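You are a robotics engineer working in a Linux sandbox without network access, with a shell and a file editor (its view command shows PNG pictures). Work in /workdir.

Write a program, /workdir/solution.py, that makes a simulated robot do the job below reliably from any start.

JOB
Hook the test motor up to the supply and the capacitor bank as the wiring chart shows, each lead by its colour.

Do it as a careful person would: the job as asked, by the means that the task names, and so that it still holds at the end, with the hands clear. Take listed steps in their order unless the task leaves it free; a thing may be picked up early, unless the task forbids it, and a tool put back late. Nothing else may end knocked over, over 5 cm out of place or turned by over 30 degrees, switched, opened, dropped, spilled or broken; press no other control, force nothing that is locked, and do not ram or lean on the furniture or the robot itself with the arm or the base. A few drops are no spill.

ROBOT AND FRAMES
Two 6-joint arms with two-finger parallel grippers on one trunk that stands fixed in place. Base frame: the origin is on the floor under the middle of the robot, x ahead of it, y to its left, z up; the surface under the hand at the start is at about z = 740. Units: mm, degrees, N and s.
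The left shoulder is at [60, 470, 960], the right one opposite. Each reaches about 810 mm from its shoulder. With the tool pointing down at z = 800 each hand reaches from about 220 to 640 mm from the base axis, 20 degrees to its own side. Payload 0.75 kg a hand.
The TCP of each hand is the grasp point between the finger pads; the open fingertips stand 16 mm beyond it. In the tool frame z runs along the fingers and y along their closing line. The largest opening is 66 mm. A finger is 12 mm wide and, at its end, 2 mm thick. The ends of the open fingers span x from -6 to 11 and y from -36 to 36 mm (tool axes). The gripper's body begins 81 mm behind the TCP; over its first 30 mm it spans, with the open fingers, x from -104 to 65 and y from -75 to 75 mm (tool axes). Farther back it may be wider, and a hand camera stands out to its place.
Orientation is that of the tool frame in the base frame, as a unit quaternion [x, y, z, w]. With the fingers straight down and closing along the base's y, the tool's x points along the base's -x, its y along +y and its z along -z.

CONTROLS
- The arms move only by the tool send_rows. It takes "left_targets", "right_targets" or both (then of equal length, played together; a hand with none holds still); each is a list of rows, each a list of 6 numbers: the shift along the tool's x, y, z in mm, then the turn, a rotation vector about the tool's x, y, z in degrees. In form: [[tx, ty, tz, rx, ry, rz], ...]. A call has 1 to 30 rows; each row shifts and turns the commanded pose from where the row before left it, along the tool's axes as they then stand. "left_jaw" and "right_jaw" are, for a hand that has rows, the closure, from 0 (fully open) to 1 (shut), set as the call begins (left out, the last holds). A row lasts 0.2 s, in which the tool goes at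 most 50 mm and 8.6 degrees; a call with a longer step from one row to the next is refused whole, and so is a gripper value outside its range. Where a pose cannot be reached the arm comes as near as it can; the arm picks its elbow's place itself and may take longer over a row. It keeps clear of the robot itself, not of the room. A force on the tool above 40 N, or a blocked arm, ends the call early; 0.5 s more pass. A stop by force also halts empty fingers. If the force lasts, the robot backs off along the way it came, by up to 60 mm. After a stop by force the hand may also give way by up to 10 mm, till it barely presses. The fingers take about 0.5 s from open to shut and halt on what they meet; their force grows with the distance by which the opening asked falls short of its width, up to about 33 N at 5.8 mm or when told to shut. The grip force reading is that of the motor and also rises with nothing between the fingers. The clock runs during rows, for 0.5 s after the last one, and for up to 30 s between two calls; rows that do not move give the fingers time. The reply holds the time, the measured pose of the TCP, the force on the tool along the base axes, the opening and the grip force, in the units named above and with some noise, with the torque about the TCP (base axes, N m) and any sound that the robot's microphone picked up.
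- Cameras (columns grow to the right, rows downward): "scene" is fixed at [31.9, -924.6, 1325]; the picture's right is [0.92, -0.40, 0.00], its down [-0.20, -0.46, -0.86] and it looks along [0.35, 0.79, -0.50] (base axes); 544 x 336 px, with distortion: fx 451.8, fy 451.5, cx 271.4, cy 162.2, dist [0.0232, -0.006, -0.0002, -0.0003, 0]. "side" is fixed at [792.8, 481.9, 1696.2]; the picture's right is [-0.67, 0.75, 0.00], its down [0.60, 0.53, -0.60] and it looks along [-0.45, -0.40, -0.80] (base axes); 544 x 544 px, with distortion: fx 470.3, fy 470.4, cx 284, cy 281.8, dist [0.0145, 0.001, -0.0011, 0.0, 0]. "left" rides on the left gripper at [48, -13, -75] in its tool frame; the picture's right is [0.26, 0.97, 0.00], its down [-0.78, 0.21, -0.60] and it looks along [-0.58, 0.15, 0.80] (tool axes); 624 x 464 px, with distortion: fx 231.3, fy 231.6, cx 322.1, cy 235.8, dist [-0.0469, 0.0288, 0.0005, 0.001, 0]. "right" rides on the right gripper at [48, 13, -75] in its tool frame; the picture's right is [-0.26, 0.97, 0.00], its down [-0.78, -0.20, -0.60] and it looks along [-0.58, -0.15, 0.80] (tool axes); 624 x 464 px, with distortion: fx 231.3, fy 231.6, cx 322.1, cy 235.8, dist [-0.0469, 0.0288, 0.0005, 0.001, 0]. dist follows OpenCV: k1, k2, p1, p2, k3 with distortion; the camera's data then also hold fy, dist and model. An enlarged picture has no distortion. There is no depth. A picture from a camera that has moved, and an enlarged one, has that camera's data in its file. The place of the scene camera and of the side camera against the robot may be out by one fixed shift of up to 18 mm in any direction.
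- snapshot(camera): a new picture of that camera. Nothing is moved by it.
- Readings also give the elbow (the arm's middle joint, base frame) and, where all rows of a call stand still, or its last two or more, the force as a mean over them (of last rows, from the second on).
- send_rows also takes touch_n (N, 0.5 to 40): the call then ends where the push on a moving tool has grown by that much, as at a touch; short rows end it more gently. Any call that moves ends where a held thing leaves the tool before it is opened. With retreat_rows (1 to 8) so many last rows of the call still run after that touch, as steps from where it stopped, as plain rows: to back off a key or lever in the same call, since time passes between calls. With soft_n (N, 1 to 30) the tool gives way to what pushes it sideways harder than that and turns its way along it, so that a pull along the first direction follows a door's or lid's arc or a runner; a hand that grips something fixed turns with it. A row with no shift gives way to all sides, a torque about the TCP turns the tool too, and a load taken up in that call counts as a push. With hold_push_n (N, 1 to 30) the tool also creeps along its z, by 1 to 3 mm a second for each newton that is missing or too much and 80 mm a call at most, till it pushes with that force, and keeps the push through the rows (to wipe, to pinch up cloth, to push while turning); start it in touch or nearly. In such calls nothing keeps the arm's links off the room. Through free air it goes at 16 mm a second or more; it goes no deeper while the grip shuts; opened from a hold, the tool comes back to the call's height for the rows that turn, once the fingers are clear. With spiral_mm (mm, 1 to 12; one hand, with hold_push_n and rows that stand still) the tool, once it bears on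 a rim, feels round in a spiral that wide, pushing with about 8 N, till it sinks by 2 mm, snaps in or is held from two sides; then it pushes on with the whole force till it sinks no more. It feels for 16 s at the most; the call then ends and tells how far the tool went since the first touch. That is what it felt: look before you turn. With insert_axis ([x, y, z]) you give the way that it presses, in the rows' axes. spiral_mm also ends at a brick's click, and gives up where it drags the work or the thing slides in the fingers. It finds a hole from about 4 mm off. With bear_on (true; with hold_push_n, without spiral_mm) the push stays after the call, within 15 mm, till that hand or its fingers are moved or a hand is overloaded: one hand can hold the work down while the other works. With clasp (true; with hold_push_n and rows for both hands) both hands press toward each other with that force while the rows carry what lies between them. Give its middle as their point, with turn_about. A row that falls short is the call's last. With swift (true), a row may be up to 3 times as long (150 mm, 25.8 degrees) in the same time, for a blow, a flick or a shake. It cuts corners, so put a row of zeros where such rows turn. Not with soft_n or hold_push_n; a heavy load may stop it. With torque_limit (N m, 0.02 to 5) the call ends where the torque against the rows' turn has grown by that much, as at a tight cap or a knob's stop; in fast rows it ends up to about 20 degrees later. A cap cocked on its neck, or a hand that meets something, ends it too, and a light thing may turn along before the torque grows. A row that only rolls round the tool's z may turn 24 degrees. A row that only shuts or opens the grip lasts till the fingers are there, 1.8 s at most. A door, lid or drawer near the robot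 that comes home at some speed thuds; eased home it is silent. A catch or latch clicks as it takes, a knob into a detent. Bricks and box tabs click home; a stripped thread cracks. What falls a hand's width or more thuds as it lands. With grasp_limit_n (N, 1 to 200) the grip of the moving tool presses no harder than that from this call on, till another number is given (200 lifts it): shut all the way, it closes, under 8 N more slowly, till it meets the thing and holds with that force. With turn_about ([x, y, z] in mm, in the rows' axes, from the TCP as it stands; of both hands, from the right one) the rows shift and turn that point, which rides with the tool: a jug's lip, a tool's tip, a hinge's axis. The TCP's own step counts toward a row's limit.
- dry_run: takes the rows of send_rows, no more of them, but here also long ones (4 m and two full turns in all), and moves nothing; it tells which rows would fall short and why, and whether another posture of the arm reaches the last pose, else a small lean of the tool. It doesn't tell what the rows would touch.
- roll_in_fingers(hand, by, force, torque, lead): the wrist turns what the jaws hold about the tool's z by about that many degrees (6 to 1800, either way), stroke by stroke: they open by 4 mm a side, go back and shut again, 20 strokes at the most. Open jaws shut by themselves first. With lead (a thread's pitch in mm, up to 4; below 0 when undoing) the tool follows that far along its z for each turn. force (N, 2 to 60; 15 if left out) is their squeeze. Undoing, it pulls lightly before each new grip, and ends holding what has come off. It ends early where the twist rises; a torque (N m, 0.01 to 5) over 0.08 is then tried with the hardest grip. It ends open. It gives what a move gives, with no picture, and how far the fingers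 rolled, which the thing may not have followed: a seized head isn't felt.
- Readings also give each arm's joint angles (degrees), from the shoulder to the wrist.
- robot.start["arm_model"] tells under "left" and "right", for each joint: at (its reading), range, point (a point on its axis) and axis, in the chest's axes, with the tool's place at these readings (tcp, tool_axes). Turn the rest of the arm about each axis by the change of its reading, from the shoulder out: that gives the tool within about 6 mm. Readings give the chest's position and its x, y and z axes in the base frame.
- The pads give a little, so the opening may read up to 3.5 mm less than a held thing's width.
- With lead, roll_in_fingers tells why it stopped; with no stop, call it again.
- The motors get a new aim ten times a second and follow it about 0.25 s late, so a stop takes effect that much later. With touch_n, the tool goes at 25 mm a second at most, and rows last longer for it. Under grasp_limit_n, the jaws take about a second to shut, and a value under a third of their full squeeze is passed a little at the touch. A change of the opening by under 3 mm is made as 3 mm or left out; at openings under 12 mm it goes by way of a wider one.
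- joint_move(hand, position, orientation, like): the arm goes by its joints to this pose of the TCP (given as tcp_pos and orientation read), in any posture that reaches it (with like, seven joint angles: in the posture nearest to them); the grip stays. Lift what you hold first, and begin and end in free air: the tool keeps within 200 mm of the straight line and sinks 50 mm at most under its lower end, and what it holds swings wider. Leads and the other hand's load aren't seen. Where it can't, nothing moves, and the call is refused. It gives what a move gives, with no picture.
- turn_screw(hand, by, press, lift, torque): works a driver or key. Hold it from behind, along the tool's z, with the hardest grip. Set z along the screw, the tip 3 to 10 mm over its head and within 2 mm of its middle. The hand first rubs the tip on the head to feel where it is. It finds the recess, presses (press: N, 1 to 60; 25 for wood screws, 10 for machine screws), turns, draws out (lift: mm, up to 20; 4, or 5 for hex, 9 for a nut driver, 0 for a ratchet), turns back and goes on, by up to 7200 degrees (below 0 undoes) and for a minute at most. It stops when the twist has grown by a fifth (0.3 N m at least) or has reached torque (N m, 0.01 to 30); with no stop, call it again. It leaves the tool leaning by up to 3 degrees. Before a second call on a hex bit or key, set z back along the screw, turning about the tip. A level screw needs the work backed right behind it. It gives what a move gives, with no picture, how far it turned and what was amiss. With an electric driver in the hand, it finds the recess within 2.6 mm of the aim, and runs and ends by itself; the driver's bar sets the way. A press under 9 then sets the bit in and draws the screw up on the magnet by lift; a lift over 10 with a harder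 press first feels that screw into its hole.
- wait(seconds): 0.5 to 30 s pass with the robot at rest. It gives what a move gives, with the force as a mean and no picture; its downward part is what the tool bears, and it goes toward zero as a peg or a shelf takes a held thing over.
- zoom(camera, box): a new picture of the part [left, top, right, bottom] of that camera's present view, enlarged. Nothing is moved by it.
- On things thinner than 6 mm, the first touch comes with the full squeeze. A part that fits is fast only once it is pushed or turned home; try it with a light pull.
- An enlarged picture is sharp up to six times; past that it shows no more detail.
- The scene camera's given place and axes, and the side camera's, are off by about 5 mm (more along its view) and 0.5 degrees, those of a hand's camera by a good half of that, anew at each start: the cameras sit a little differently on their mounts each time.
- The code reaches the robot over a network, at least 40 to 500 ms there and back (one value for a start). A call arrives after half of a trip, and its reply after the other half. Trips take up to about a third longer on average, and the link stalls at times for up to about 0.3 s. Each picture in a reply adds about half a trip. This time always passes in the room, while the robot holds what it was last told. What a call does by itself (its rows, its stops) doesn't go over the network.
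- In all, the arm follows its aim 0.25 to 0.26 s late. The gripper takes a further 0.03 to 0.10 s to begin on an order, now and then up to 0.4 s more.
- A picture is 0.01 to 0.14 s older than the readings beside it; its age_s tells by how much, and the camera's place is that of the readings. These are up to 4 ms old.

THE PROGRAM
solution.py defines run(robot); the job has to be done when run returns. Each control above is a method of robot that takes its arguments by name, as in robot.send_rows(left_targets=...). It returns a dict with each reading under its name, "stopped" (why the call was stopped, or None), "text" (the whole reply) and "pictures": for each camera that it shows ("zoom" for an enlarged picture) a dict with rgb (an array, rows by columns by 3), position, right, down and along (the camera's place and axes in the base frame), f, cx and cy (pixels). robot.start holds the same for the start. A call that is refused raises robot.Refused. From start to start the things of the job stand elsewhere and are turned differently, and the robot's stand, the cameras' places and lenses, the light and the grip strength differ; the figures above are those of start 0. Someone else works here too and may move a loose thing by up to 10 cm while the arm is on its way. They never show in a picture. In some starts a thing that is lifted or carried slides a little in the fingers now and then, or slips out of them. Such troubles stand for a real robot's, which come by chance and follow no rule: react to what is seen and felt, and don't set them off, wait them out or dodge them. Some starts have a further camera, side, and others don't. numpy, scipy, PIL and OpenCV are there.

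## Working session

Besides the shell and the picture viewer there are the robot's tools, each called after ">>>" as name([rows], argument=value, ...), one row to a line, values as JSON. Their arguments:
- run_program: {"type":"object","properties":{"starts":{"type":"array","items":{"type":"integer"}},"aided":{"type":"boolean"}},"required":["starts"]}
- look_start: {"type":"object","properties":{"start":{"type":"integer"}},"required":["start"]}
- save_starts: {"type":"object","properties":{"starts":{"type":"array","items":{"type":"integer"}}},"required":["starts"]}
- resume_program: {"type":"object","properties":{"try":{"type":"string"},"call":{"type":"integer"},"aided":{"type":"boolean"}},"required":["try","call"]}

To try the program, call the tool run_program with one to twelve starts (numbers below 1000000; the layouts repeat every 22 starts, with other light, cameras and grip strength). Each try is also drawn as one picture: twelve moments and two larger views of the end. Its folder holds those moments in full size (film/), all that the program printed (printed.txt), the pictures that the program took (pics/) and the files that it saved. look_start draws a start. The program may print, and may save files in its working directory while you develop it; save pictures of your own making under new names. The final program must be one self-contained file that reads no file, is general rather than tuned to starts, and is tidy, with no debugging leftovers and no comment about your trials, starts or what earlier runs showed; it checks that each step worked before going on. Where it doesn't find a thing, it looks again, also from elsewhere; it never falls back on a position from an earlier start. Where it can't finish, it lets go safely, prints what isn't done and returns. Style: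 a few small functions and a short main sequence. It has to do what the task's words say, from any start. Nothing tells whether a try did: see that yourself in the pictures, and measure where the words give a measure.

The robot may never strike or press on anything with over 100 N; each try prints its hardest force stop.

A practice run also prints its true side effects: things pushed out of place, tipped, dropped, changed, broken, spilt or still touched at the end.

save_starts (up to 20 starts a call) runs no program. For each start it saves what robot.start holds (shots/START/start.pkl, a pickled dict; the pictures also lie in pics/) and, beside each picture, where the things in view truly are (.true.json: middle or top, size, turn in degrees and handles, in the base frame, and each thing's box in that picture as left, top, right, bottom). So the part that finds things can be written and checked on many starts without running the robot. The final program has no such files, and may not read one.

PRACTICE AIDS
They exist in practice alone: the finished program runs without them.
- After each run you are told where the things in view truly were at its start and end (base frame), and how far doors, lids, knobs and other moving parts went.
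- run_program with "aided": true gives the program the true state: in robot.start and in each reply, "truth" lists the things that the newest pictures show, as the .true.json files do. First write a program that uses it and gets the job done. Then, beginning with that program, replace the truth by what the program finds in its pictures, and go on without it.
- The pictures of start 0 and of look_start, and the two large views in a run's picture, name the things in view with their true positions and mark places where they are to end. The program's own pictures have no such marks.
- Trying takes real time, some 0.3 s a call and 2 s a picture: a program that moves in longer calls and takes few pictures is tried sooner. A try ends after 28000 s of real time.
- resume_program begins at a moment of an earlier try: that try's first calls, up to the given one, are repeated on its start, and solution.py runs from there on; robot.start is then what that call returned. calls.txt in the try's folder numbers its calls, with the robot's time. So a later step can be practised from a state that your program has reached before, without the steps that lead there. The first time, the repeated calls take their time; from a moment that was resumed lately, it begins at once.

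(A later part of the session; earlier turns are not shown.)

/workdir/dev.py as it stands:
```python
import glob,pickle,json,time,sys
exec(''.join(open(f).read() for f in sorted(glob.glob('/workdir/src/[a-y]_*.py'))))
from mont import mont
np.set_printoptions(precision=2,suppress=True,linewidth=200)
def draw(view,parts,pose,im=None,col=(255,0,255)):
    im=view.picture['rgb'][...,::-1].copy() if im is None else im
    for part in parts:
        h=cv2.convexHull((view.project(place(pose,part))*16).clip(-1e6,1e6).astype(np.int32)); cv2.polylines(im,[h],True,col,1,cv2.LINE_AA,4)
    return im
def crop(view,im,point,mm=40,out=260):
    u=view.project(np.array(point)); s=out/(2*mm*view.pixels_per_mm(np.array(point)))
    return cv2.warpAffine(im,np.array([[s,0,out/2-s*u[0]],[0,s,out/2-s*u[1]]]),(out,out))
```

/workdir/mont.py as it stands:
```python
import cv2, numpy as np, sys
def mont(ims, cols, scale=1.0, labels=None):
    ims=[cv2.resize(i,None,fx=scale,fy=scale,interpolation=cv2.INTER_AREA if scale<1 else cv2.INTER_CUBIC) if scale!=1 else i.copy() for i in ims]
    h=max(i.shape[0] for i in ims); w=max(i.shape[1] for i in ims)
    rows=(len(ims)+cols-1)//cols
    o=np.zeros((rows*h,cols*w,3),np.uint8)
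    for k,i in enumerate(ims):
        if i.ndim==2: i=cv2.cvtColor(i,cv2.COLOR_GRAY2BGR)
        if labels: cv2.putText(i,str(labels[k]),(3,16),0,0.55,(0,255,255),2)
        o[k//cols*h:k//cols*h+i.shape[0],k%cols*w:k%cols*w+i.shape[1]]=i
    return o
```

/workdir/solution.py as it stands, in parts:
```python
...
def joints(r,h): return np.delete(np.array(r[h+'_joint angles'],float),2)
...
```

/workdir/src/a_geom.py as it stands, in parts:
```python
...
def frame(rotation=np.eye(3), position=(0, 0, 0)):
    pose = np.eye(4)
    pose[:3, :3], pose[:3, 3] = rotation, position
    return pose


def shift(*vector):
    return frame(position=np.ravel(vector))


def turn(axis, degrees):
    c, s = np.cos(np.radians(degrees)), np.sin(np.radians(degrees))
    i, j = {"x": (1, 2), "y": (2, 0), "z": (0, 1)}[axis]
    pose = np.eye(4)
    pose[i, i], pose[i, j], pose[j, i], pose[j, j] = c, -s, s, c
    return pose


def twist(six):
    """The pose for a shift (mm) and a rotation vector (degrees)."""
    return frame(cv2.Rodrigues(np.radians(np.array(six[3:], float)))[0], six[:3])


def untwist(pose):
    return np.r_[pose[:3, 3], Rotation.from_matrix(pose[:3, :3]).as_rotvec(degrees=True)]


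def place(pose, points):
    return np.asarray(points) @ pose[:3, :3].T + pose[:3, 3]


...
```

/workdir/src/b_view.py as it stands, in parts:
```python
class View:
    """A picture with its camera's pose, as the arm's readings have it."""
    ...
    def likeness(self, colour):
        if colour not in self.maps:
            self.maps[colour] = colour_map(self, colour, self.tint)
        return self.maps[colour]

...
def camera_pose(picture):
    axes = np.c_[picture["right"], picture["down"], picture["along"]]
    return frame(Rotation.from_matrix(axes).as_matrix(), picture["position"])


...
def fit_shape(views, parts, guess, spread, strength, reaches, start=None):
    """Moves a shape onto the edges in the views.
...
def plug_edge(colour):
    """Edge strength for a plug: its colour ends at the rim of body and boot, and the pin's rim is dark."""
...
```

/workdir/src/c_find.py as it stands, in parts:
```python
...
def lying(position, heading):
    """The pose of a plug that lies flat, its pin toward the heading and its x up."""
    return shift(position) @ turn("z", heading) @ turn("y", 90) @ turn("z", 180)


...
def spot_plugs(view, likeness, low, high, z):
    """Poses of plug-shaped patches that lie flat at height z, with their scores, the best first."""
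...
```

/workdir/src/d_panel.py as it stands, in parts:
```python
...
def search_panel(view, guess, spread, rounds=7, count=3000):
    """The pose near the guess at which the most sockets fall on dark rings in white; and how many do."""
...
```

View /workdir/v/a.png

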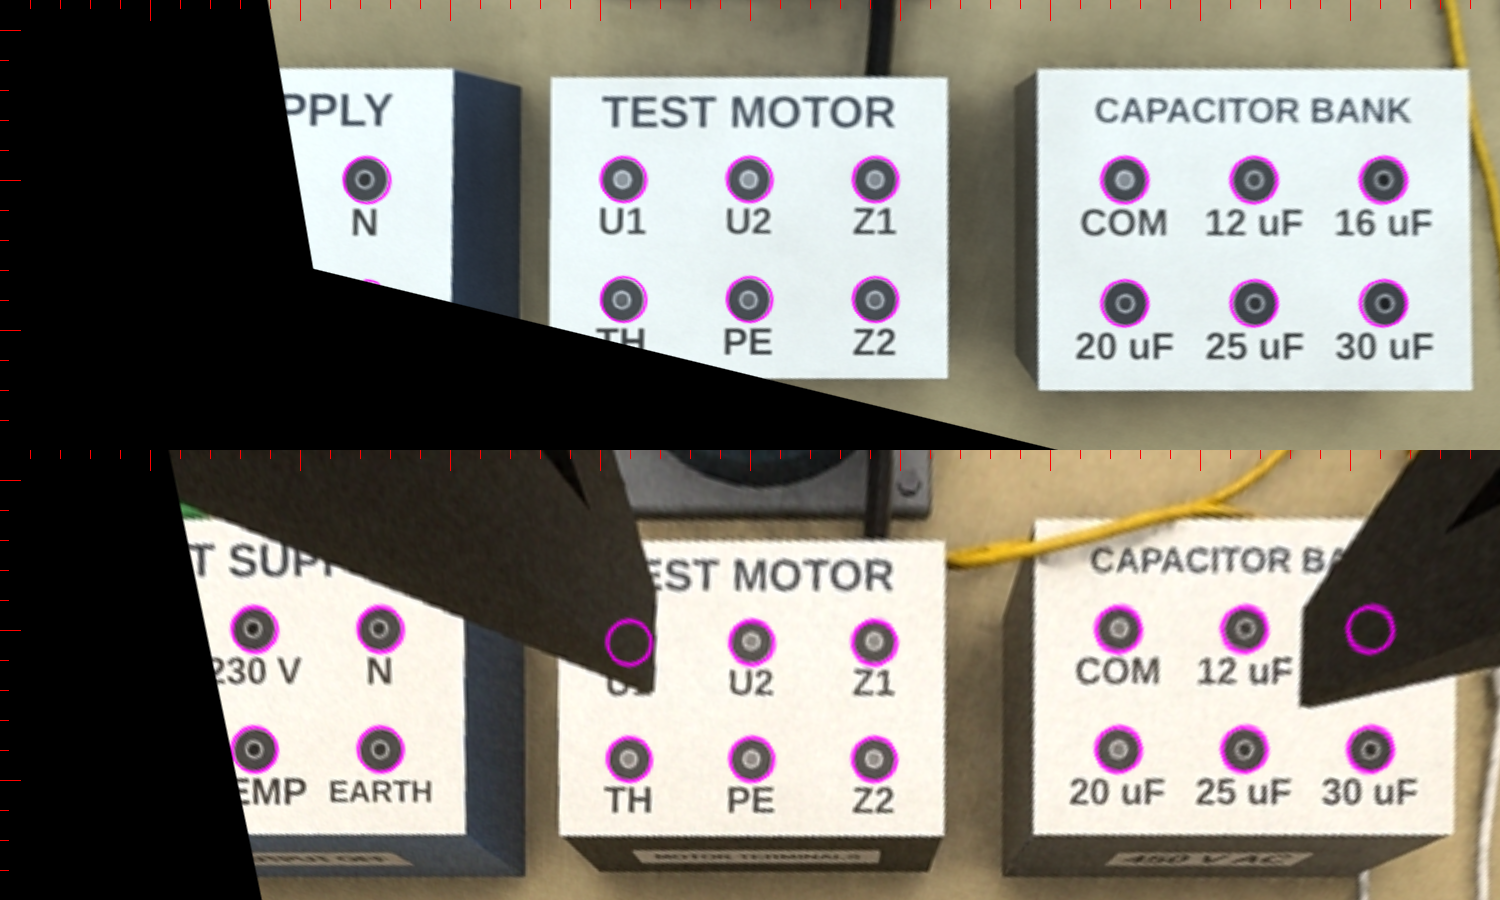

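```bash
cd /workdir
cat > src/e_arm.py <<'E'


SLACK = np.array([0.12, 0.7, 0.35, 0.0, 0.2, 0.0])
SAG = np.array([0.0, 1.0, 0.4, 0.0, 0.2, 0.0])
HAND_DOWN = turn("y", 180)


class Arm:
    """One arm: its kinematics, its moves with the joints' sag and friction taken out, and its camera."""

    def __init__(self, robot, name):
        self.robot, self.name, self.side = robot, name, 1 if name == "left" else -1
        model = robot.start["arm_model"][name]
        shoulder, elbow, wrist = (np.array(model["point"][k]) for k in (1, 3, 5))
        self.shoulder = shoulder + np.round(robot.start["chest position"])
        self.upper, self.fore, self.reach = norm(elbow - shoulder), norm(wrist - elbow), norm(model["tcp"] - wrist)
        self.crook = np.degrees(np.arccos((elbow - shoulder)[2] / self.upper)) * np.sign(
            (elbow - shoulder)[:2] @ (wrist - shoulder)[:2]) - model["at"][1]
        self.low, self.high = np.delete(np.array(model["range"]), 2, 0).T
        self.read(robot.start)
        self.mount = inv(self.pose) @ camera_pose(robot.start["pictures"][name])
        self.command, self.sag, self.tint = self.joints.copy(), SAG.copy(), None

    def read(self, reply):
        name = self.name
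        self.pose = frame(Rotation.from_quat(reply[name + "_orientation"]).as_matrix(), reply[name + "_tcp_pos"])
        self.joints = np.delete(np.array(reply[name + "_joint angles"], float), 2)
        self.gap, self.force = reply[name + "_finger_gap"], np.array(reply[name + "_wrist_force"])
        self.reply = reply

    def forward(self, q):
        s = -self.side
        base = shift(self.shoulder) @ turn("z", s * q[0])
        elbow = base @ turn("y", q[1] + self.crook) @ shift(0, 0, self.upper) @ turn("y", q[2] - self.crook)
        wrist = elbow @ shift(0, 0, self.fore) @ turn("z", s * q[3]) @ turn("y", q[4]) @ turn("z", s * q[5])
        return wrist @ shift(0, 0, self.reach)

    def postures(self, pose):
        """Both sets of joint angles for a pose (wrist bent one way or the other); none if it is too far."""
        x, y, z = pose[:3, 3] - pose[:3, 2] * self.reach - self.shoulder
        far, s = norm((x, y, z)), -self.side
        if not 150 < far < self.upper + self.fore - 2:
            return []
        azimuth, slope = np.degrees(np.arctan2(y, x)), np.degrees(np.arctan2(np.hypot(x, y), z))
        lift = np.degrees(np.arccos((self.upper ** 2 + far ** 2 - self.fore ** 2) / (2 * self.upper * far)))
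        drop = np.degrees(np.arccos((self.fore ** 2 + far ** 2 - self.upper ** 2) / (2 * self.fore * far)))
        m = (turn("z", azimuth) @ turn("y", slope + drop))[:3, :3].T @ pose[:3, :3]
        roll, bend, spin = np.degrees([np.arctan2(m[1, 2], m[0, 2]), np.arccos(np.clip(m[2, 2], -1, 1)),
                                       np.arctan2(m[2, 1], -m[2, 0])])
        arm = [s * azimuth, slope - lift - self.crook, lift + drop + self.crook]
        return [(np.r_[arm, s * roll + flip, bend * sign, s * spin + flip] + 180) % 360 - 180
                for flip, sign in ((0, 1), (180, -1))]

    def margin(self, q):
        return np.minimum(q - self.low, self.high - q).min()

    def solve(self, pose, like=None):
        """The joint angles for a pose that lie nearest to like, whether or not in range; None if it is too far."""
        like = self.joints if like is None else like
        options = [like + (q - like + 180) % 360 - 180 for q in self.postures(pose)]
        return min(options, key=lambda q: np.abs(q - like).sum(), default=None)

    def send(self, rows, **options):
        if "jaw" in options:
            options[self.name + "_jaw"] = options.pop("jaw")
        self.read(self.robot.send_rows(**{self.name + "_targets": np.array(rows, float).tolist()}, **options))
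        return self.reply["stopped"]

    def swing(self, q):
        """Goes to these joint angles by the joints."""
        pose = self.forward(q - SAG)
        self.read(self.robot.joint_move(hand=self.name, position=pose[:3, 3].tolist(),
                                        orientation=Rotation.from_matrix(pose[:3, :3]).as_quat().tolist(),
                                        like=np.insert(q, 2, 0).tolist()))
        self.command, self.sag = q - SAG, SAG.copy()

    def drive(self, command, speed, **options):
        """Takes the commanded pose along a straight line to that of the commanded joints."""
        way = untwist(inv(self.forward(self.command)) @ self.forward(command))
        count = int(np.clip(np.ceil(max(norm(way[:3]) / (0.2 * speed), norm(way[3:]) / 5)), 1, 29))
        rows = [np.r_[twist(np.r_[0, 0, 0, way[3:] * k / count])[:3, :3].T @ way[:3], way[3:]] / count
                for k in range(count)]
        self.command = command
        return self.send(rows + [np.zeros(6)], **options)

    def glide(self, pose, speed=100, **options):
        """Goes straight to a pose, commanding each joint past it by what friction and sag will hold back."""
        before = self.solve(self.pose)
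        goal = self.solve(pose, before)
        way = np.sign(goal - before)
        command = np.where(np.abs(goal - before) < 0.04, self.command, goal - self.sag + way * SLACK)
        stopped = self.drive(command, speed, **options)
        after = self.solve(self.pose)
        lag = after - command
        self.sag = np.where(np.abs(after - before) > 0.1, lag + np.sign(after - before) * SLACK,
                            np.clip(self.sag, lag - SLACK, lag + SLACK))
        return stopped

    def settle(self, pose, within=1.0, tries=4, point=(0, 0, 0), speed=100):
        for _ in range(tries):
            self.glide(pose, speed)
            miss = norm(place(self.pose, point) - place(pose, point))
            if miss < within:
                break
        return miss

    def grip(self, gap):
        self.send(np.zeros((3, 6)), jaw=float(np.clip(1 - gap / 66, 0, 1)))

    def look(self, point=None, width=None):
        """A picture from the hand's camera; with a point, enlarged to so many mm around it."""
        if point is None:
            picture = self.robot.snapshot(camera=self.name)["pictures"][self.name]
        else:
            whole = self.robot.start["pictures"][self.name]
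            size = np.array(whole["rgb"].shape[1::-1])
            local = place(inv(self.pose @ self.mount), point)
            half = size * np.clip(whole["f"] * width / max(local[2], 30) / size[1], 1 / 6, 1) / 2
            middle = np.clip(whole["f"] * local[:2] / max(local[2], 30) + (whole["cx"], whole["cy"]), half, size - half)
            box = np.r_[middle - half, middle + half].round().astype(int).tolist()
            picture = self.robot.zoom(camera=self.name, box=box)["pictures"]["zoom"]
        camera = camera_pose(picture)
        return View(picture, camera, camera @ inv(self.mount), self.gap, self.tint)
E
cat > exp/hook.py <<'E'

# ---- dev hooks
import pickle,sys,os,time
np.set_printoptions(precision=1,suppress=True,linewidth=200)
_log=open('log.txt','w',buffering=1); _views=[]
def log(*a): print(*a,file=_log)
_look=Arm.look
def _look2(self,*a,**k):
    v=_look(self,*a,**k); os.makedirs('views',exist_ok=True); v.n=len(_views)
    pickle.dump(dict(pic=v.picture,camera=v.camera,hand=v.hand,gap=v.gap,tint=v.tint,arm=self.name,q=self.joints,cmd=self.command,mount=self.mount,clock=self.reply['clock']),open('views/%03d.pkl'%v.n,'wb')); _views.append(1)
    return v
Arm.look=_look2
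E
cat > mk.sh <<'E'
#!/bin/bash
cd /workdir; cat src/[a-y]_*.py exp/hook.py "$@" > solution.py; python3 -m py_compile solution.py
E
chmod +x mk.sh
cat >> dev.py <<'E'
def loadv(run,n):
    d=pickle.load(open(f'/workdir/runs/{run}/views/{n:03d}.pkl','rb')); v=View(d['pic'],d['camera'],d['hand'],d['gap'],d['tint']); v.d=d; return v
def rpics(run,pat='*'): return [cv2.imread(f) for f in sorted(glob.glob(f'/workdir/runs/{run}/pics/{pat}.png')) if '/000_' not in f]
E
cat > exp/e1.py <<'E'
def hand(heading,lean,flip): return turn('z',heading)@turn('y',-lean)@HAND_DOWN@turn('z',180*flip)
def best(a,T):
    return min([q for q in a.postures(T) if a.margin(q)>2],key=lambda q:np.abs(q-a.joints).sum())
def scene(robot,box): robot.zoom(camera='side',box=box)
def run(robot):
    L,R=Arm(robot,'left'),Arm(robot,'right')
    R.glide(shift(300,-450,1050)@HAND_DOWN,200); a=L
    log(a.crook,a.upper,a.fore,a.reach,untwist(inv(a.forward(a.joints))@a.pose))
    T=lying((412,359,746.5),-13)@shift(0,0,-7)
    G=shift(0,0,-1)@turn('y',-55)@shift(1,0,-11.5)   # plug -> tool
    a.grip(30)
    a.swing(best(a,shift(0,0,70)@T@G)); log(a.settle(shift(0,0,70)@T@G),a.joints)
    for h in (70,30,None):
        v=a.look(T[:3,3],70); v.tint=a.tint=np.median(v.tones.reshape(-1,3),0); c=T[:3,3]
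        F=spot_plugs(v,v.likeness('red'),c-50,c+50,c[2]); g=min(F,key=lambda f:norm(f[1][:3,3]-c))[1]
        T,sh=fit_shape([v],PLUG,g,[10,10,10,20,4,4],plug_edge('red'),[3,2,1,.5]); log(untwist(T),sh)
        T=lying(T[:3,3],np.degrees(np.arctan2(T[1,2],T[0,2])))
        if h is None: break
        log('settle',a.settle(shift(0,0,h-15)@T@G),a.joints)
    for h in (5,2,0,-2,-4):
        a.glide(shift(0,0,h)@T@G,40); log(h,a.pose[:3,3]-(T@G)[:3,3],a.force,a.joints-a.command)
    a.glide(T@G,40)
    a.look(T[:3,3],70)
    a.grip(0); log('gap',a.gap,a.reply['left_gripper_force']); a.look(T[:3,3],60)
    a.glide(shift(0,0,100)@T@G,80); log('gap',a.gap)
    held=inv(G); v=a.look(place(a.pose@held,(0,0,8)),55)
    P,sh=fit_shape([v],PLUG,v.hand@held,[3,3,3,2,5,2],plug_edge('red'),[3,2,1,.5]); held=inv(v.hand)@P; log(untwist(G@held),sh)
    a.look(); scene(robot,[200,200,520,520])
    panel=shift(346,-43,790); S=shift(place(panel,SOCKETS['230 V']))@turn('z',-15)@turn('y',180)@turn('z',0)
    log(S@inv(held))
    q1=best(a,shift(0,0,28+70)@S@inv(held)); q0=a.joints.copy(); log(q0,q1)
    a.glide(shift(0,0,60)@a.pose); q0=a.joints.copy()
    for k in (1,2,3):
        a.swing(q0+(q1-q0)*k/3); log(a.pose[:3,3],a.gap); scene(robot,[200,200,520,520])
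    for h in (70,30,10,10):
        log('settle',a.settle(shift(0,0,28+h)@S@inv(held),point=place(held,(0,0,28))),a.joints)
        v=a.look(); g,m=search_panel(v,panel,[6,6,6,2.5,2.5,2.5]); panel,sh=fit_shape([v],SOCKET_RINGS,g,[10,10,10,4,4,4],dark_edge,[2.5,1.5,.7]); log(untwist(panel),sh)
        S=panel@shift(SOCKETS['230 V'])@turn('z',-15)@turn('y',180)
        a.look(place(a.pose@held,(0,0,25)),80)
    scene(robot,[250,260,400,410]); robot.zoom(camera='scene',box=[170,70,290,170])
    for h in (5,2,0,-2,-4,-6,-9,-12,-15,-20,-25,-30):
        T=shift(0,0,28+h)@S@inv(held)
        if h>=0: a.glide(T,30)
        else: a.drive(a.solve(T)-a.sag+np.sign(a.solve(shift(0,0,-5)@T)-a.solve(T))*SLACK,30)
        log(h,place(inv(S)@a.pose@held,(0,0,28)),untwist(inv(S)@a.pose@held)[3:],a.force,a.joints-a.command,a.reply['text'].split('clock')[0])
        if h in(0,-6,-15,-30): a.look(S[:3,3]+UP*15,70)
    robot.zoom(camera='scene',box=[170,70,290,170])
    a.drive(a.solve(a.pose)-SAG,30); a.grip(26); a.look(S[:3,3]+UP*15,70)
    a.glide(a.pose@shift(0,0,-50)); a.look(); scene(robot,[200,200,520,520])
E
python3 -c "
from dev import *
G=shift(0,0,-1)@turn('y',-55)@shift(1,0,-11.5); print(lying((0,0,6.5),0)@G, turn('y',180)@G)"
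```

```text
[[ 0.82 -0.    0.57 -6.78]
 [ 0.   -1.   -0.    0.  ]
 [ 0.57  0.   -0.82 16.49]
 [ 0.    0.    0.    1.  ]] [[-0.57  0.    0.82 -9.99]
 [ 0.    1.    0.    0.  ]
 [-0.82  0.   -0.57  6.78]
 [ 0.    0.    0.    1.  ]]
```

```bash
cd /workdir; ./mk.sh exp/e1.py
```

```text
(no output)
```

>>> run_program(starts=[0])

```text
start 0: the program crashed; ended at 31 s after 28 calls; force stops 0; side effects: mt red lead a is still touched; picture: runs/006_start0/film.png
truly, at the start (base frame, mm): red test lead middle [278.0, 359.0, 745.0]; red test plug middle [412.0, 359.0, 747.0], turned -103.0 degrees; red test plug middle [404.0, 315.0, 746.0], turned -98.0 degrees; blue test lead middle [292.0, 400.0, 744.0]; blue test plug middle [382.0, 487.0, 746.0], turned -65.0 degrees; blue test plug middle [423.0, 453.0, 746.0], turned -62.0 degrees; green test lead middle [340.0, 244.0, 743.0]; green test plug middle [472.0, 218.0, 746.0], turned -111.0 degrees; green test plug middle [456.0, 176.0, 746.0], turned -111.0 degrees; white test lead middle [422.0, -354.0, 744.0]; white test plug middle [546.0, -297.0, 746.0], turned -74.0 degrees; white test plug middle [551.0, -339.0, 746.0], turned -80.0 degrees; black test lead middle [455.0, -414.0, 744.0]; black test plug middle [586.0, -439.0, 746.0], turned -110.0 degrees; black test plug middle [572.0, -482.0, 746.0], turned -111.0 degrees; yellow test lead middle [341.0, -353.0, 745.0]
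truly, at the end (base frame, mm): red test lead middle [340.0, 320.0, 819.0]; red test plug middle [451.0, 330.0, 933.0], turned -107.0 degrees; red test plug middle [443.0, 304.0, 748.0], turned -66.0 degrees; blue test lead middle [329.0, 374.0, 767.0]; blue test plug middle [391.0, 494.0, 747.0], turned -39.0 degrees; blue test plug middle [424.0, 457.0, 746.0], turned -44.0 degrees; green test lead middle [340.0, 244.0, 743.0]; green test plug middle [472.0, 218.0, 746.0], turned -111.0 degrees; green test plug middle [456.0, 176.0, 746.0], turned -111.0 degrees; white test lead middle [422.0, -354.0, 744.0]; white test plug middle [546.0, -297.0, 746.0], turned -74.0 degrees; white test plug middle [551.0, -339.0, 746.0], turned -80.0 degrees; black test lead middle [455.0, -414.0, 744.0]; black test plug middle [586.0, -439.0, 746.0], turned -110.0 degrees; black test plug middle [572.0, -482.0, 746.0], turned -111.0 degrees; yellow test lead middle [341.0, -353.0, 745.0]
Traceback (most recent call last):
  File "solution.py", line 479, in run
    a.swing(q0+(q1-q0)*k/3); log(a.pose[:3,3],a.gap); scene(robot,[200,200,520,520])
    ~~~~~~~^^^^^^^^^^^^^^^^
  File "solution.py", line 382, in swing
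    self.read(self.robot.joint_move(hand=self.name, position=pose[:3, 3].tolist(),
              ~~~~~~~~~~~~~~~~~~~~~^^^^^^^^^^^^^^^^^^^^^^^^^^^^^^^^^^^^^^^^^^^^^^^
Refused: it found no way there; nothing moved
```

```bash
cd /workdir; r=$(ls runs | tail -1); cat runs/$r/log.txt; python3 -c "
from dev import *
ims=rpics('$r'); cv2.imwrite('v/a.png',mont(ims,6,.5,list(range(len(ims)))))"
```

```text
11.219535622838801 305.8748273395508 300.0037499765628 199.82006906214403 [-0.3  0.1 -0.7  0.1 -0.2 -0.1]
2.5673773818921815 [ 19.9   7.  143.8  37.   -6.6 148.9]
[408.  370.4 751.3 122.2 -12.9 123.5] [1.  0.6 0.8]
settle 0.6210377994385315 [ 19.3   8.9 144.4  34.7 -10.  153.2]
[407.8 369.9 751.3 120.7 -10.2 121.4] [1.  0.2 0.8]
settle 0.3941338814066694 [ 18.6  18.3 144.1  14.5 -17.8 172.6]
[406.3 366.1 752.2 120.3 -11.6 122.2] [1.  0.6 0.8]
5 [1.1 1.6 4.3] [-1.7  1.2  4.5] [-0.4  0.   0.4 -0.5  0.8  0.4]
2 [-0.3 -0.6  1.9] [ 1.4 -0.4  3.5] [-0.2  0.1 -0.2  0.   0.4 -0. ]
0 [-0.2 -1.2 -0.3] [-2.4  0.1  4.1] [ 0.1  0.2  0.4 -0.2  0.2  0.1]
-2 [ 0.3 -1.  -0.7] [-9.5  3.4 10.4] [ 0.2 -0.   0.5 -0.4  0.1  0.1]
-4 [ 0.8 -1.  -1.2] [-13.9   3.1  22.3] [ 0.4 -0.5  0.6 -0.5  0.2  0.1]
gap 11.9 32.8
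gap 11.9
[-1.  -2.1 -1.4  0.3  3.3 -0.8] [0.9 0.6 0.5]
[[ -0.5   0.3   0.8 335.7]
 [  0.1   1.   -0.2 127. ]
 [ -0.9   0.   -0.5 802.7]
 [  0.    0.    0.    1. ]]
[ 18.6  -0.9 142.6 128.9  -6.8  57.5] [ 69.4  13.5 127.3  85.2 -43.5 -48.2]
```

View /workdir/v/a.png

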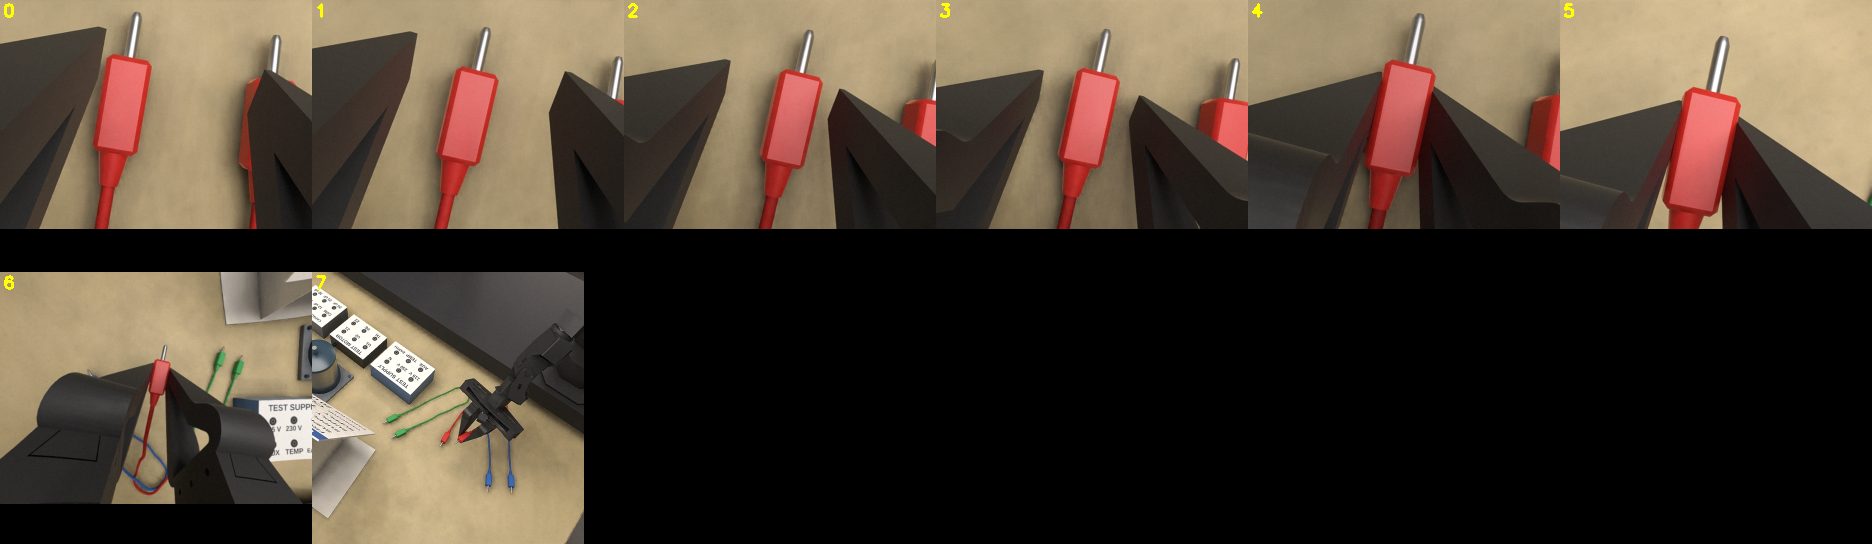

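```bash
cd /workdir; python3 - <<'E'
s=open('src/e_arm.py').read()
s=s.replace('''    def drive(self''','''    def follow(self, path):
        """Goes through these joint angles in rows."""
        rows, last = [], self.forward(self.command)
        for start, end in zip([self.command + SAG] + path[:-1], path):
            count = int(np.ceil(np.abs((end - start) * (2, 2, 2, 1, 1, 1)).sum() / 8)) + 1
            for k in range(1, count + 1):
                pose = self.forward(start + (end - start) * k / count - SAG)
                rows.append(untwist(inv(last) @ pose))
                last = pose
        self.command, self.sag = path[-1] - SAG, SAG.copy()
        for k in range(0, len(rows), 30):
            if self.send(rows[k:k + 30]):
                return self.reply["stopped"]

    def drive(self''')
open('src/e_arm.py','w').write(s)
s=open('exp/e1.py').read()
s=s.replace("a.swing(q0+(q1-q0)*k/3); log(a.pose[:3,3],a.gap)","a.follow([q0+(q1-q0)*k/3]); log(q0+(q1-q0)*k/3,a.joints,a.pose[:3,3],a.gap)")
s=s.replace("for h in (5,2,0,-2,-4):","for h in (5,2,0):")
s=s.replace("    a.glide(shift(0,0,60)@a.pose); q0=a.joints.copy()\n","""    a.glide(shift(0,0,60)@a.pose); q0=a.joints.copy(); log(q0)
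    q1=[q for q in a.postures(shift(0,0,28+70)@S@inv(held)) if q[3]*q0[3]>0][0]
""")
open('exp/e1.py','w').write(s)
E
./mk.sh exp/e1.py
```

```text
(no output)
```

>>> run_program(starts=[0])

```text
start 0: the program ran to its end; ended at 87 s after 76 calls; force stops 1, the hardest at 40 N; side effects: none; picture: runs/007_start0/film.png
truly, at the start (base frame, mm): red test lead middle [278.0, 359.0, 745.0]; red test plug middle [412.0, 359.0, 747.0], turned -103.0 degrees; red test plug middle [404.0, 315.0, 746.0], turned -98.0 degrees; blue test lead middle [292.0, 400.0, 744.0]; blue test plug middle [382.0, 487.0, 746.0], turned -65.0 degrees; blue test plug middle [423.0, 453.0, 746.0], turned -62.0 degrees; green test lead middle [340.0, 244.0, 743.0]; green test plug middle [472.0, 218.0, 746.0], turned -111.0 degrees; green test plug middle [456.0, 176.0, 746.0], turned -111.0 degrees; white test lead middle [422.0, -354.0, 744.0]; white test plug middle [546.0, -297.0, 746.0], turned -74.0 degrees; white test plug middle [551.0, -339.0, 746.0], turned -80.0 degrees; black test lead middle [455.0, -414.0, 744.0]; black test plug middle [586.0, -439.0, 746.0], turned -110.0 degrees; black test plug middle [572.0, -482.0, 746.0], turned -111.0 degrees; yellow test lead middle [341.0, -353.0, 745.0]
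truly, at the end (base frame, mm): red test lead middle [363.0, 210.0, 787.0]; red test plug middle [352.0, 116.0, 810.0], turned 78.0 degrees; red test plug middle [496.0, 282.0, 747.0], turned -131.0 degrees; blue test lead middle [347.0, 328.0, 745.0]; blue test plug middle [381.0, 457.0, 746.0], turned -22.0 degrees; blue test plug middle [415.0, 441.0, 746.0], turned -24.0 degrees; green test lead middle [340.0, 244.0, 743.0]; green test plug middle [472.0, 218.0, 746.0], turned -111.0 degrees; green test plug middle [456.0, 176.0, 746.0], turned -111.0 degrees; white test lead middle [422.0, -354.0, 744.0]; white test plug middle [546.0, -297.0, 746.0], turned -74.0 degrees; white test plug middle [551.0, -339.0, 746.0], turned -80.0 degrees; black test lead middle [455.0, -414.0, 744.0]; black test plug middle [586.0, -439.0, 746.0], turned -110.0 degrees; black test plug middle [572.0, -482.0, 746.0], turned -111.0 degrees; yellow test lead middle [341.0, -353.0, 745.0]
```

```bash
cd /workdir; r=$(ls runs | tail -1); tail -n +12 runs/$r/log.txt; python3 -c "
from dev import *
ims=rpics('$r')[7:]; cv2.imwrite('v/a.png',mont(ims,6,.5,list(range(len(ims)))))"
```

```text
gap 11.9
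[-2.1 -2.2 -2.1  0.3 -0.7 -0.8] [0.8 0.5 0.4]
[[ -0.6   0.3   0.8 335. ]
 [  0.2   1.   -0.2 127.3]
 [ -0.8   0.   -0.6 802.9]
 [  0.    0.    0.    1. ]]
[ 19.4  -1.1 142.7 128.2  -6.   58.3] [ 68.4  12.2 125.9  92.1 -40.4 -55.6]
[ 19.7 -10.7 137.9 115.1   0.4  71.1]
[ 35.9  -3.1 133.9 107.4 -13.2  28.9] [ 36.5  -2.5 135.4 115.8 -15.6  22.1] [402.8 275.9 909.5] 11.9
[ 52.2   4.6 129.9  99.8 -26.8 -13.4] [ 52.8   5.6 131.4 105.8 -27.4 -16.2] [370.1 208.1 887.2] 11.9
[ 68.4  12.2 125.9  92.1 -40.4 -55.6] [ 69.   13.4 126.3  98.5 -40.  -58.3] [324.4 137.2 880. ] 11.9
settle 0.6569251203521324 [ 68.3  12.1 126.   92.1 -40.2 -55.5]
[362.  -37.2 791.3   0.2   3.3   3.4] [0.9 1.  0.8 0.  0.  0.  1.  0.  0.  0.  0.  0.  0.  0.  0.  0.  0.  0. ]
settle 1.287313048075366 [ 66.6  17.8 124.8  91.6 -39.1 -50.9]
[362.2 -38.  790.5   0.7   1.8   3.5] [0.9 1.  0.9 0.  0.  0.  0.9 1.  0.  0.  0.  0.  0.  0.  0.  0.  0.  0. ]
settle 0.7997355363186921 [ 67.6  21.9 125.   86.5 -40.9 -44.5]
[362.1 -39.5 791.8   0.5  -1.4   3.2] [0.8 0.9 0.9 0.6 0.5 0.7 0.9 1.  0.  0.  0.  0.  0.  0.  0.  0.  0.  0. ]
settle 0.366667021044543 [ 68.7  23.1 125.4  82.8 -44.1 -40.3]
[361.7 -40.2 793.5   0.3  -1.6   3.1] [0.8 0.9 0.9 0.6 0.5 0.7 1.  1.  0.  0.  0.  0.  0.  0.  0.  0.  0.  0. ]
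5 [ 0.2  0.6 -5.7] [ 0.1 -0.2  0.1] [ 0.5 -1.1  2.1] [ 1.   1.8  0.6  6.   1.7 -2.6] 
2 [-0.3 -0.5 -1.5] [-0.2  0.1  0.1] [-1.8  3.6  2. ] [ 1.4  1.8  1.3  6.   1.3 -2.7] 
0 [-0.3  0.6 -0.5] [ 0.3 -0.2  0.1] [ 0.7 -1.8  3. ] [ 1.4  1.8  1.   5.3  1.9 -2. ] 
-2 [-1.8 -0.4  1.1] [-0.   0.   0.1] [-2.   4.1  3.9] [ 1.1  1.6  1.5  5.4  1.9 -2.4] 
-4 [-1.8 -0.4  2.3] [-0.  -0.2  0.1] [-3.7  6.4  6.2] [ 1.2  1.6  1.5  5.4  1.7 -2.3] 
-6 [-2.  -0.4  3.2] [-0.1 -0.4  0.1] [-6.6  7.  10.4] [ 1.2  1.4  1.5  5.4  1.6 -2.4] 
-9 [-1.6 -0.7  6. ] [-0.1 -0.4  0.1] [-6.9  8.3 11. ] [ 1.3  1.5  1.5  5.4  1.5 -2.4] 
-12 [-1.9 -0.9  6. ] [-0.1 -1.  -0. ] [-10.3  12.2  17.9] [ 1.5  1.2  1.5  5.6  0.9 -2.4] 
-15 [-2.4 -1.1  6.2] [-0.  -1.3 -0.1] [-12.3  14.3  22.6] [ 1.6  0.9  1.6  5.7  0.7 -2.6] 
-20 [-3.1 -1.4  6.3] [ 0.  -1.7 -0.1] [-15.6  18.7  27.7] [ 1.6  0.3  1.7  5.8  0.4 -3. ] 
-25 [-3.4 -1.4  6. ] [-0.1 -2.3 -0.2] [-4.8  2.4  5.3] [ 1.9 -0.3  1.8  6.4 -0.1 -3.7] 
-30 [-3.4 -1.5  6.1] [ 0.1 -2.5 -0.3] [-8.2  6.7 12. ] [ 1.9 -1.2  2.   6.9 -0.1 -4.4] 
```

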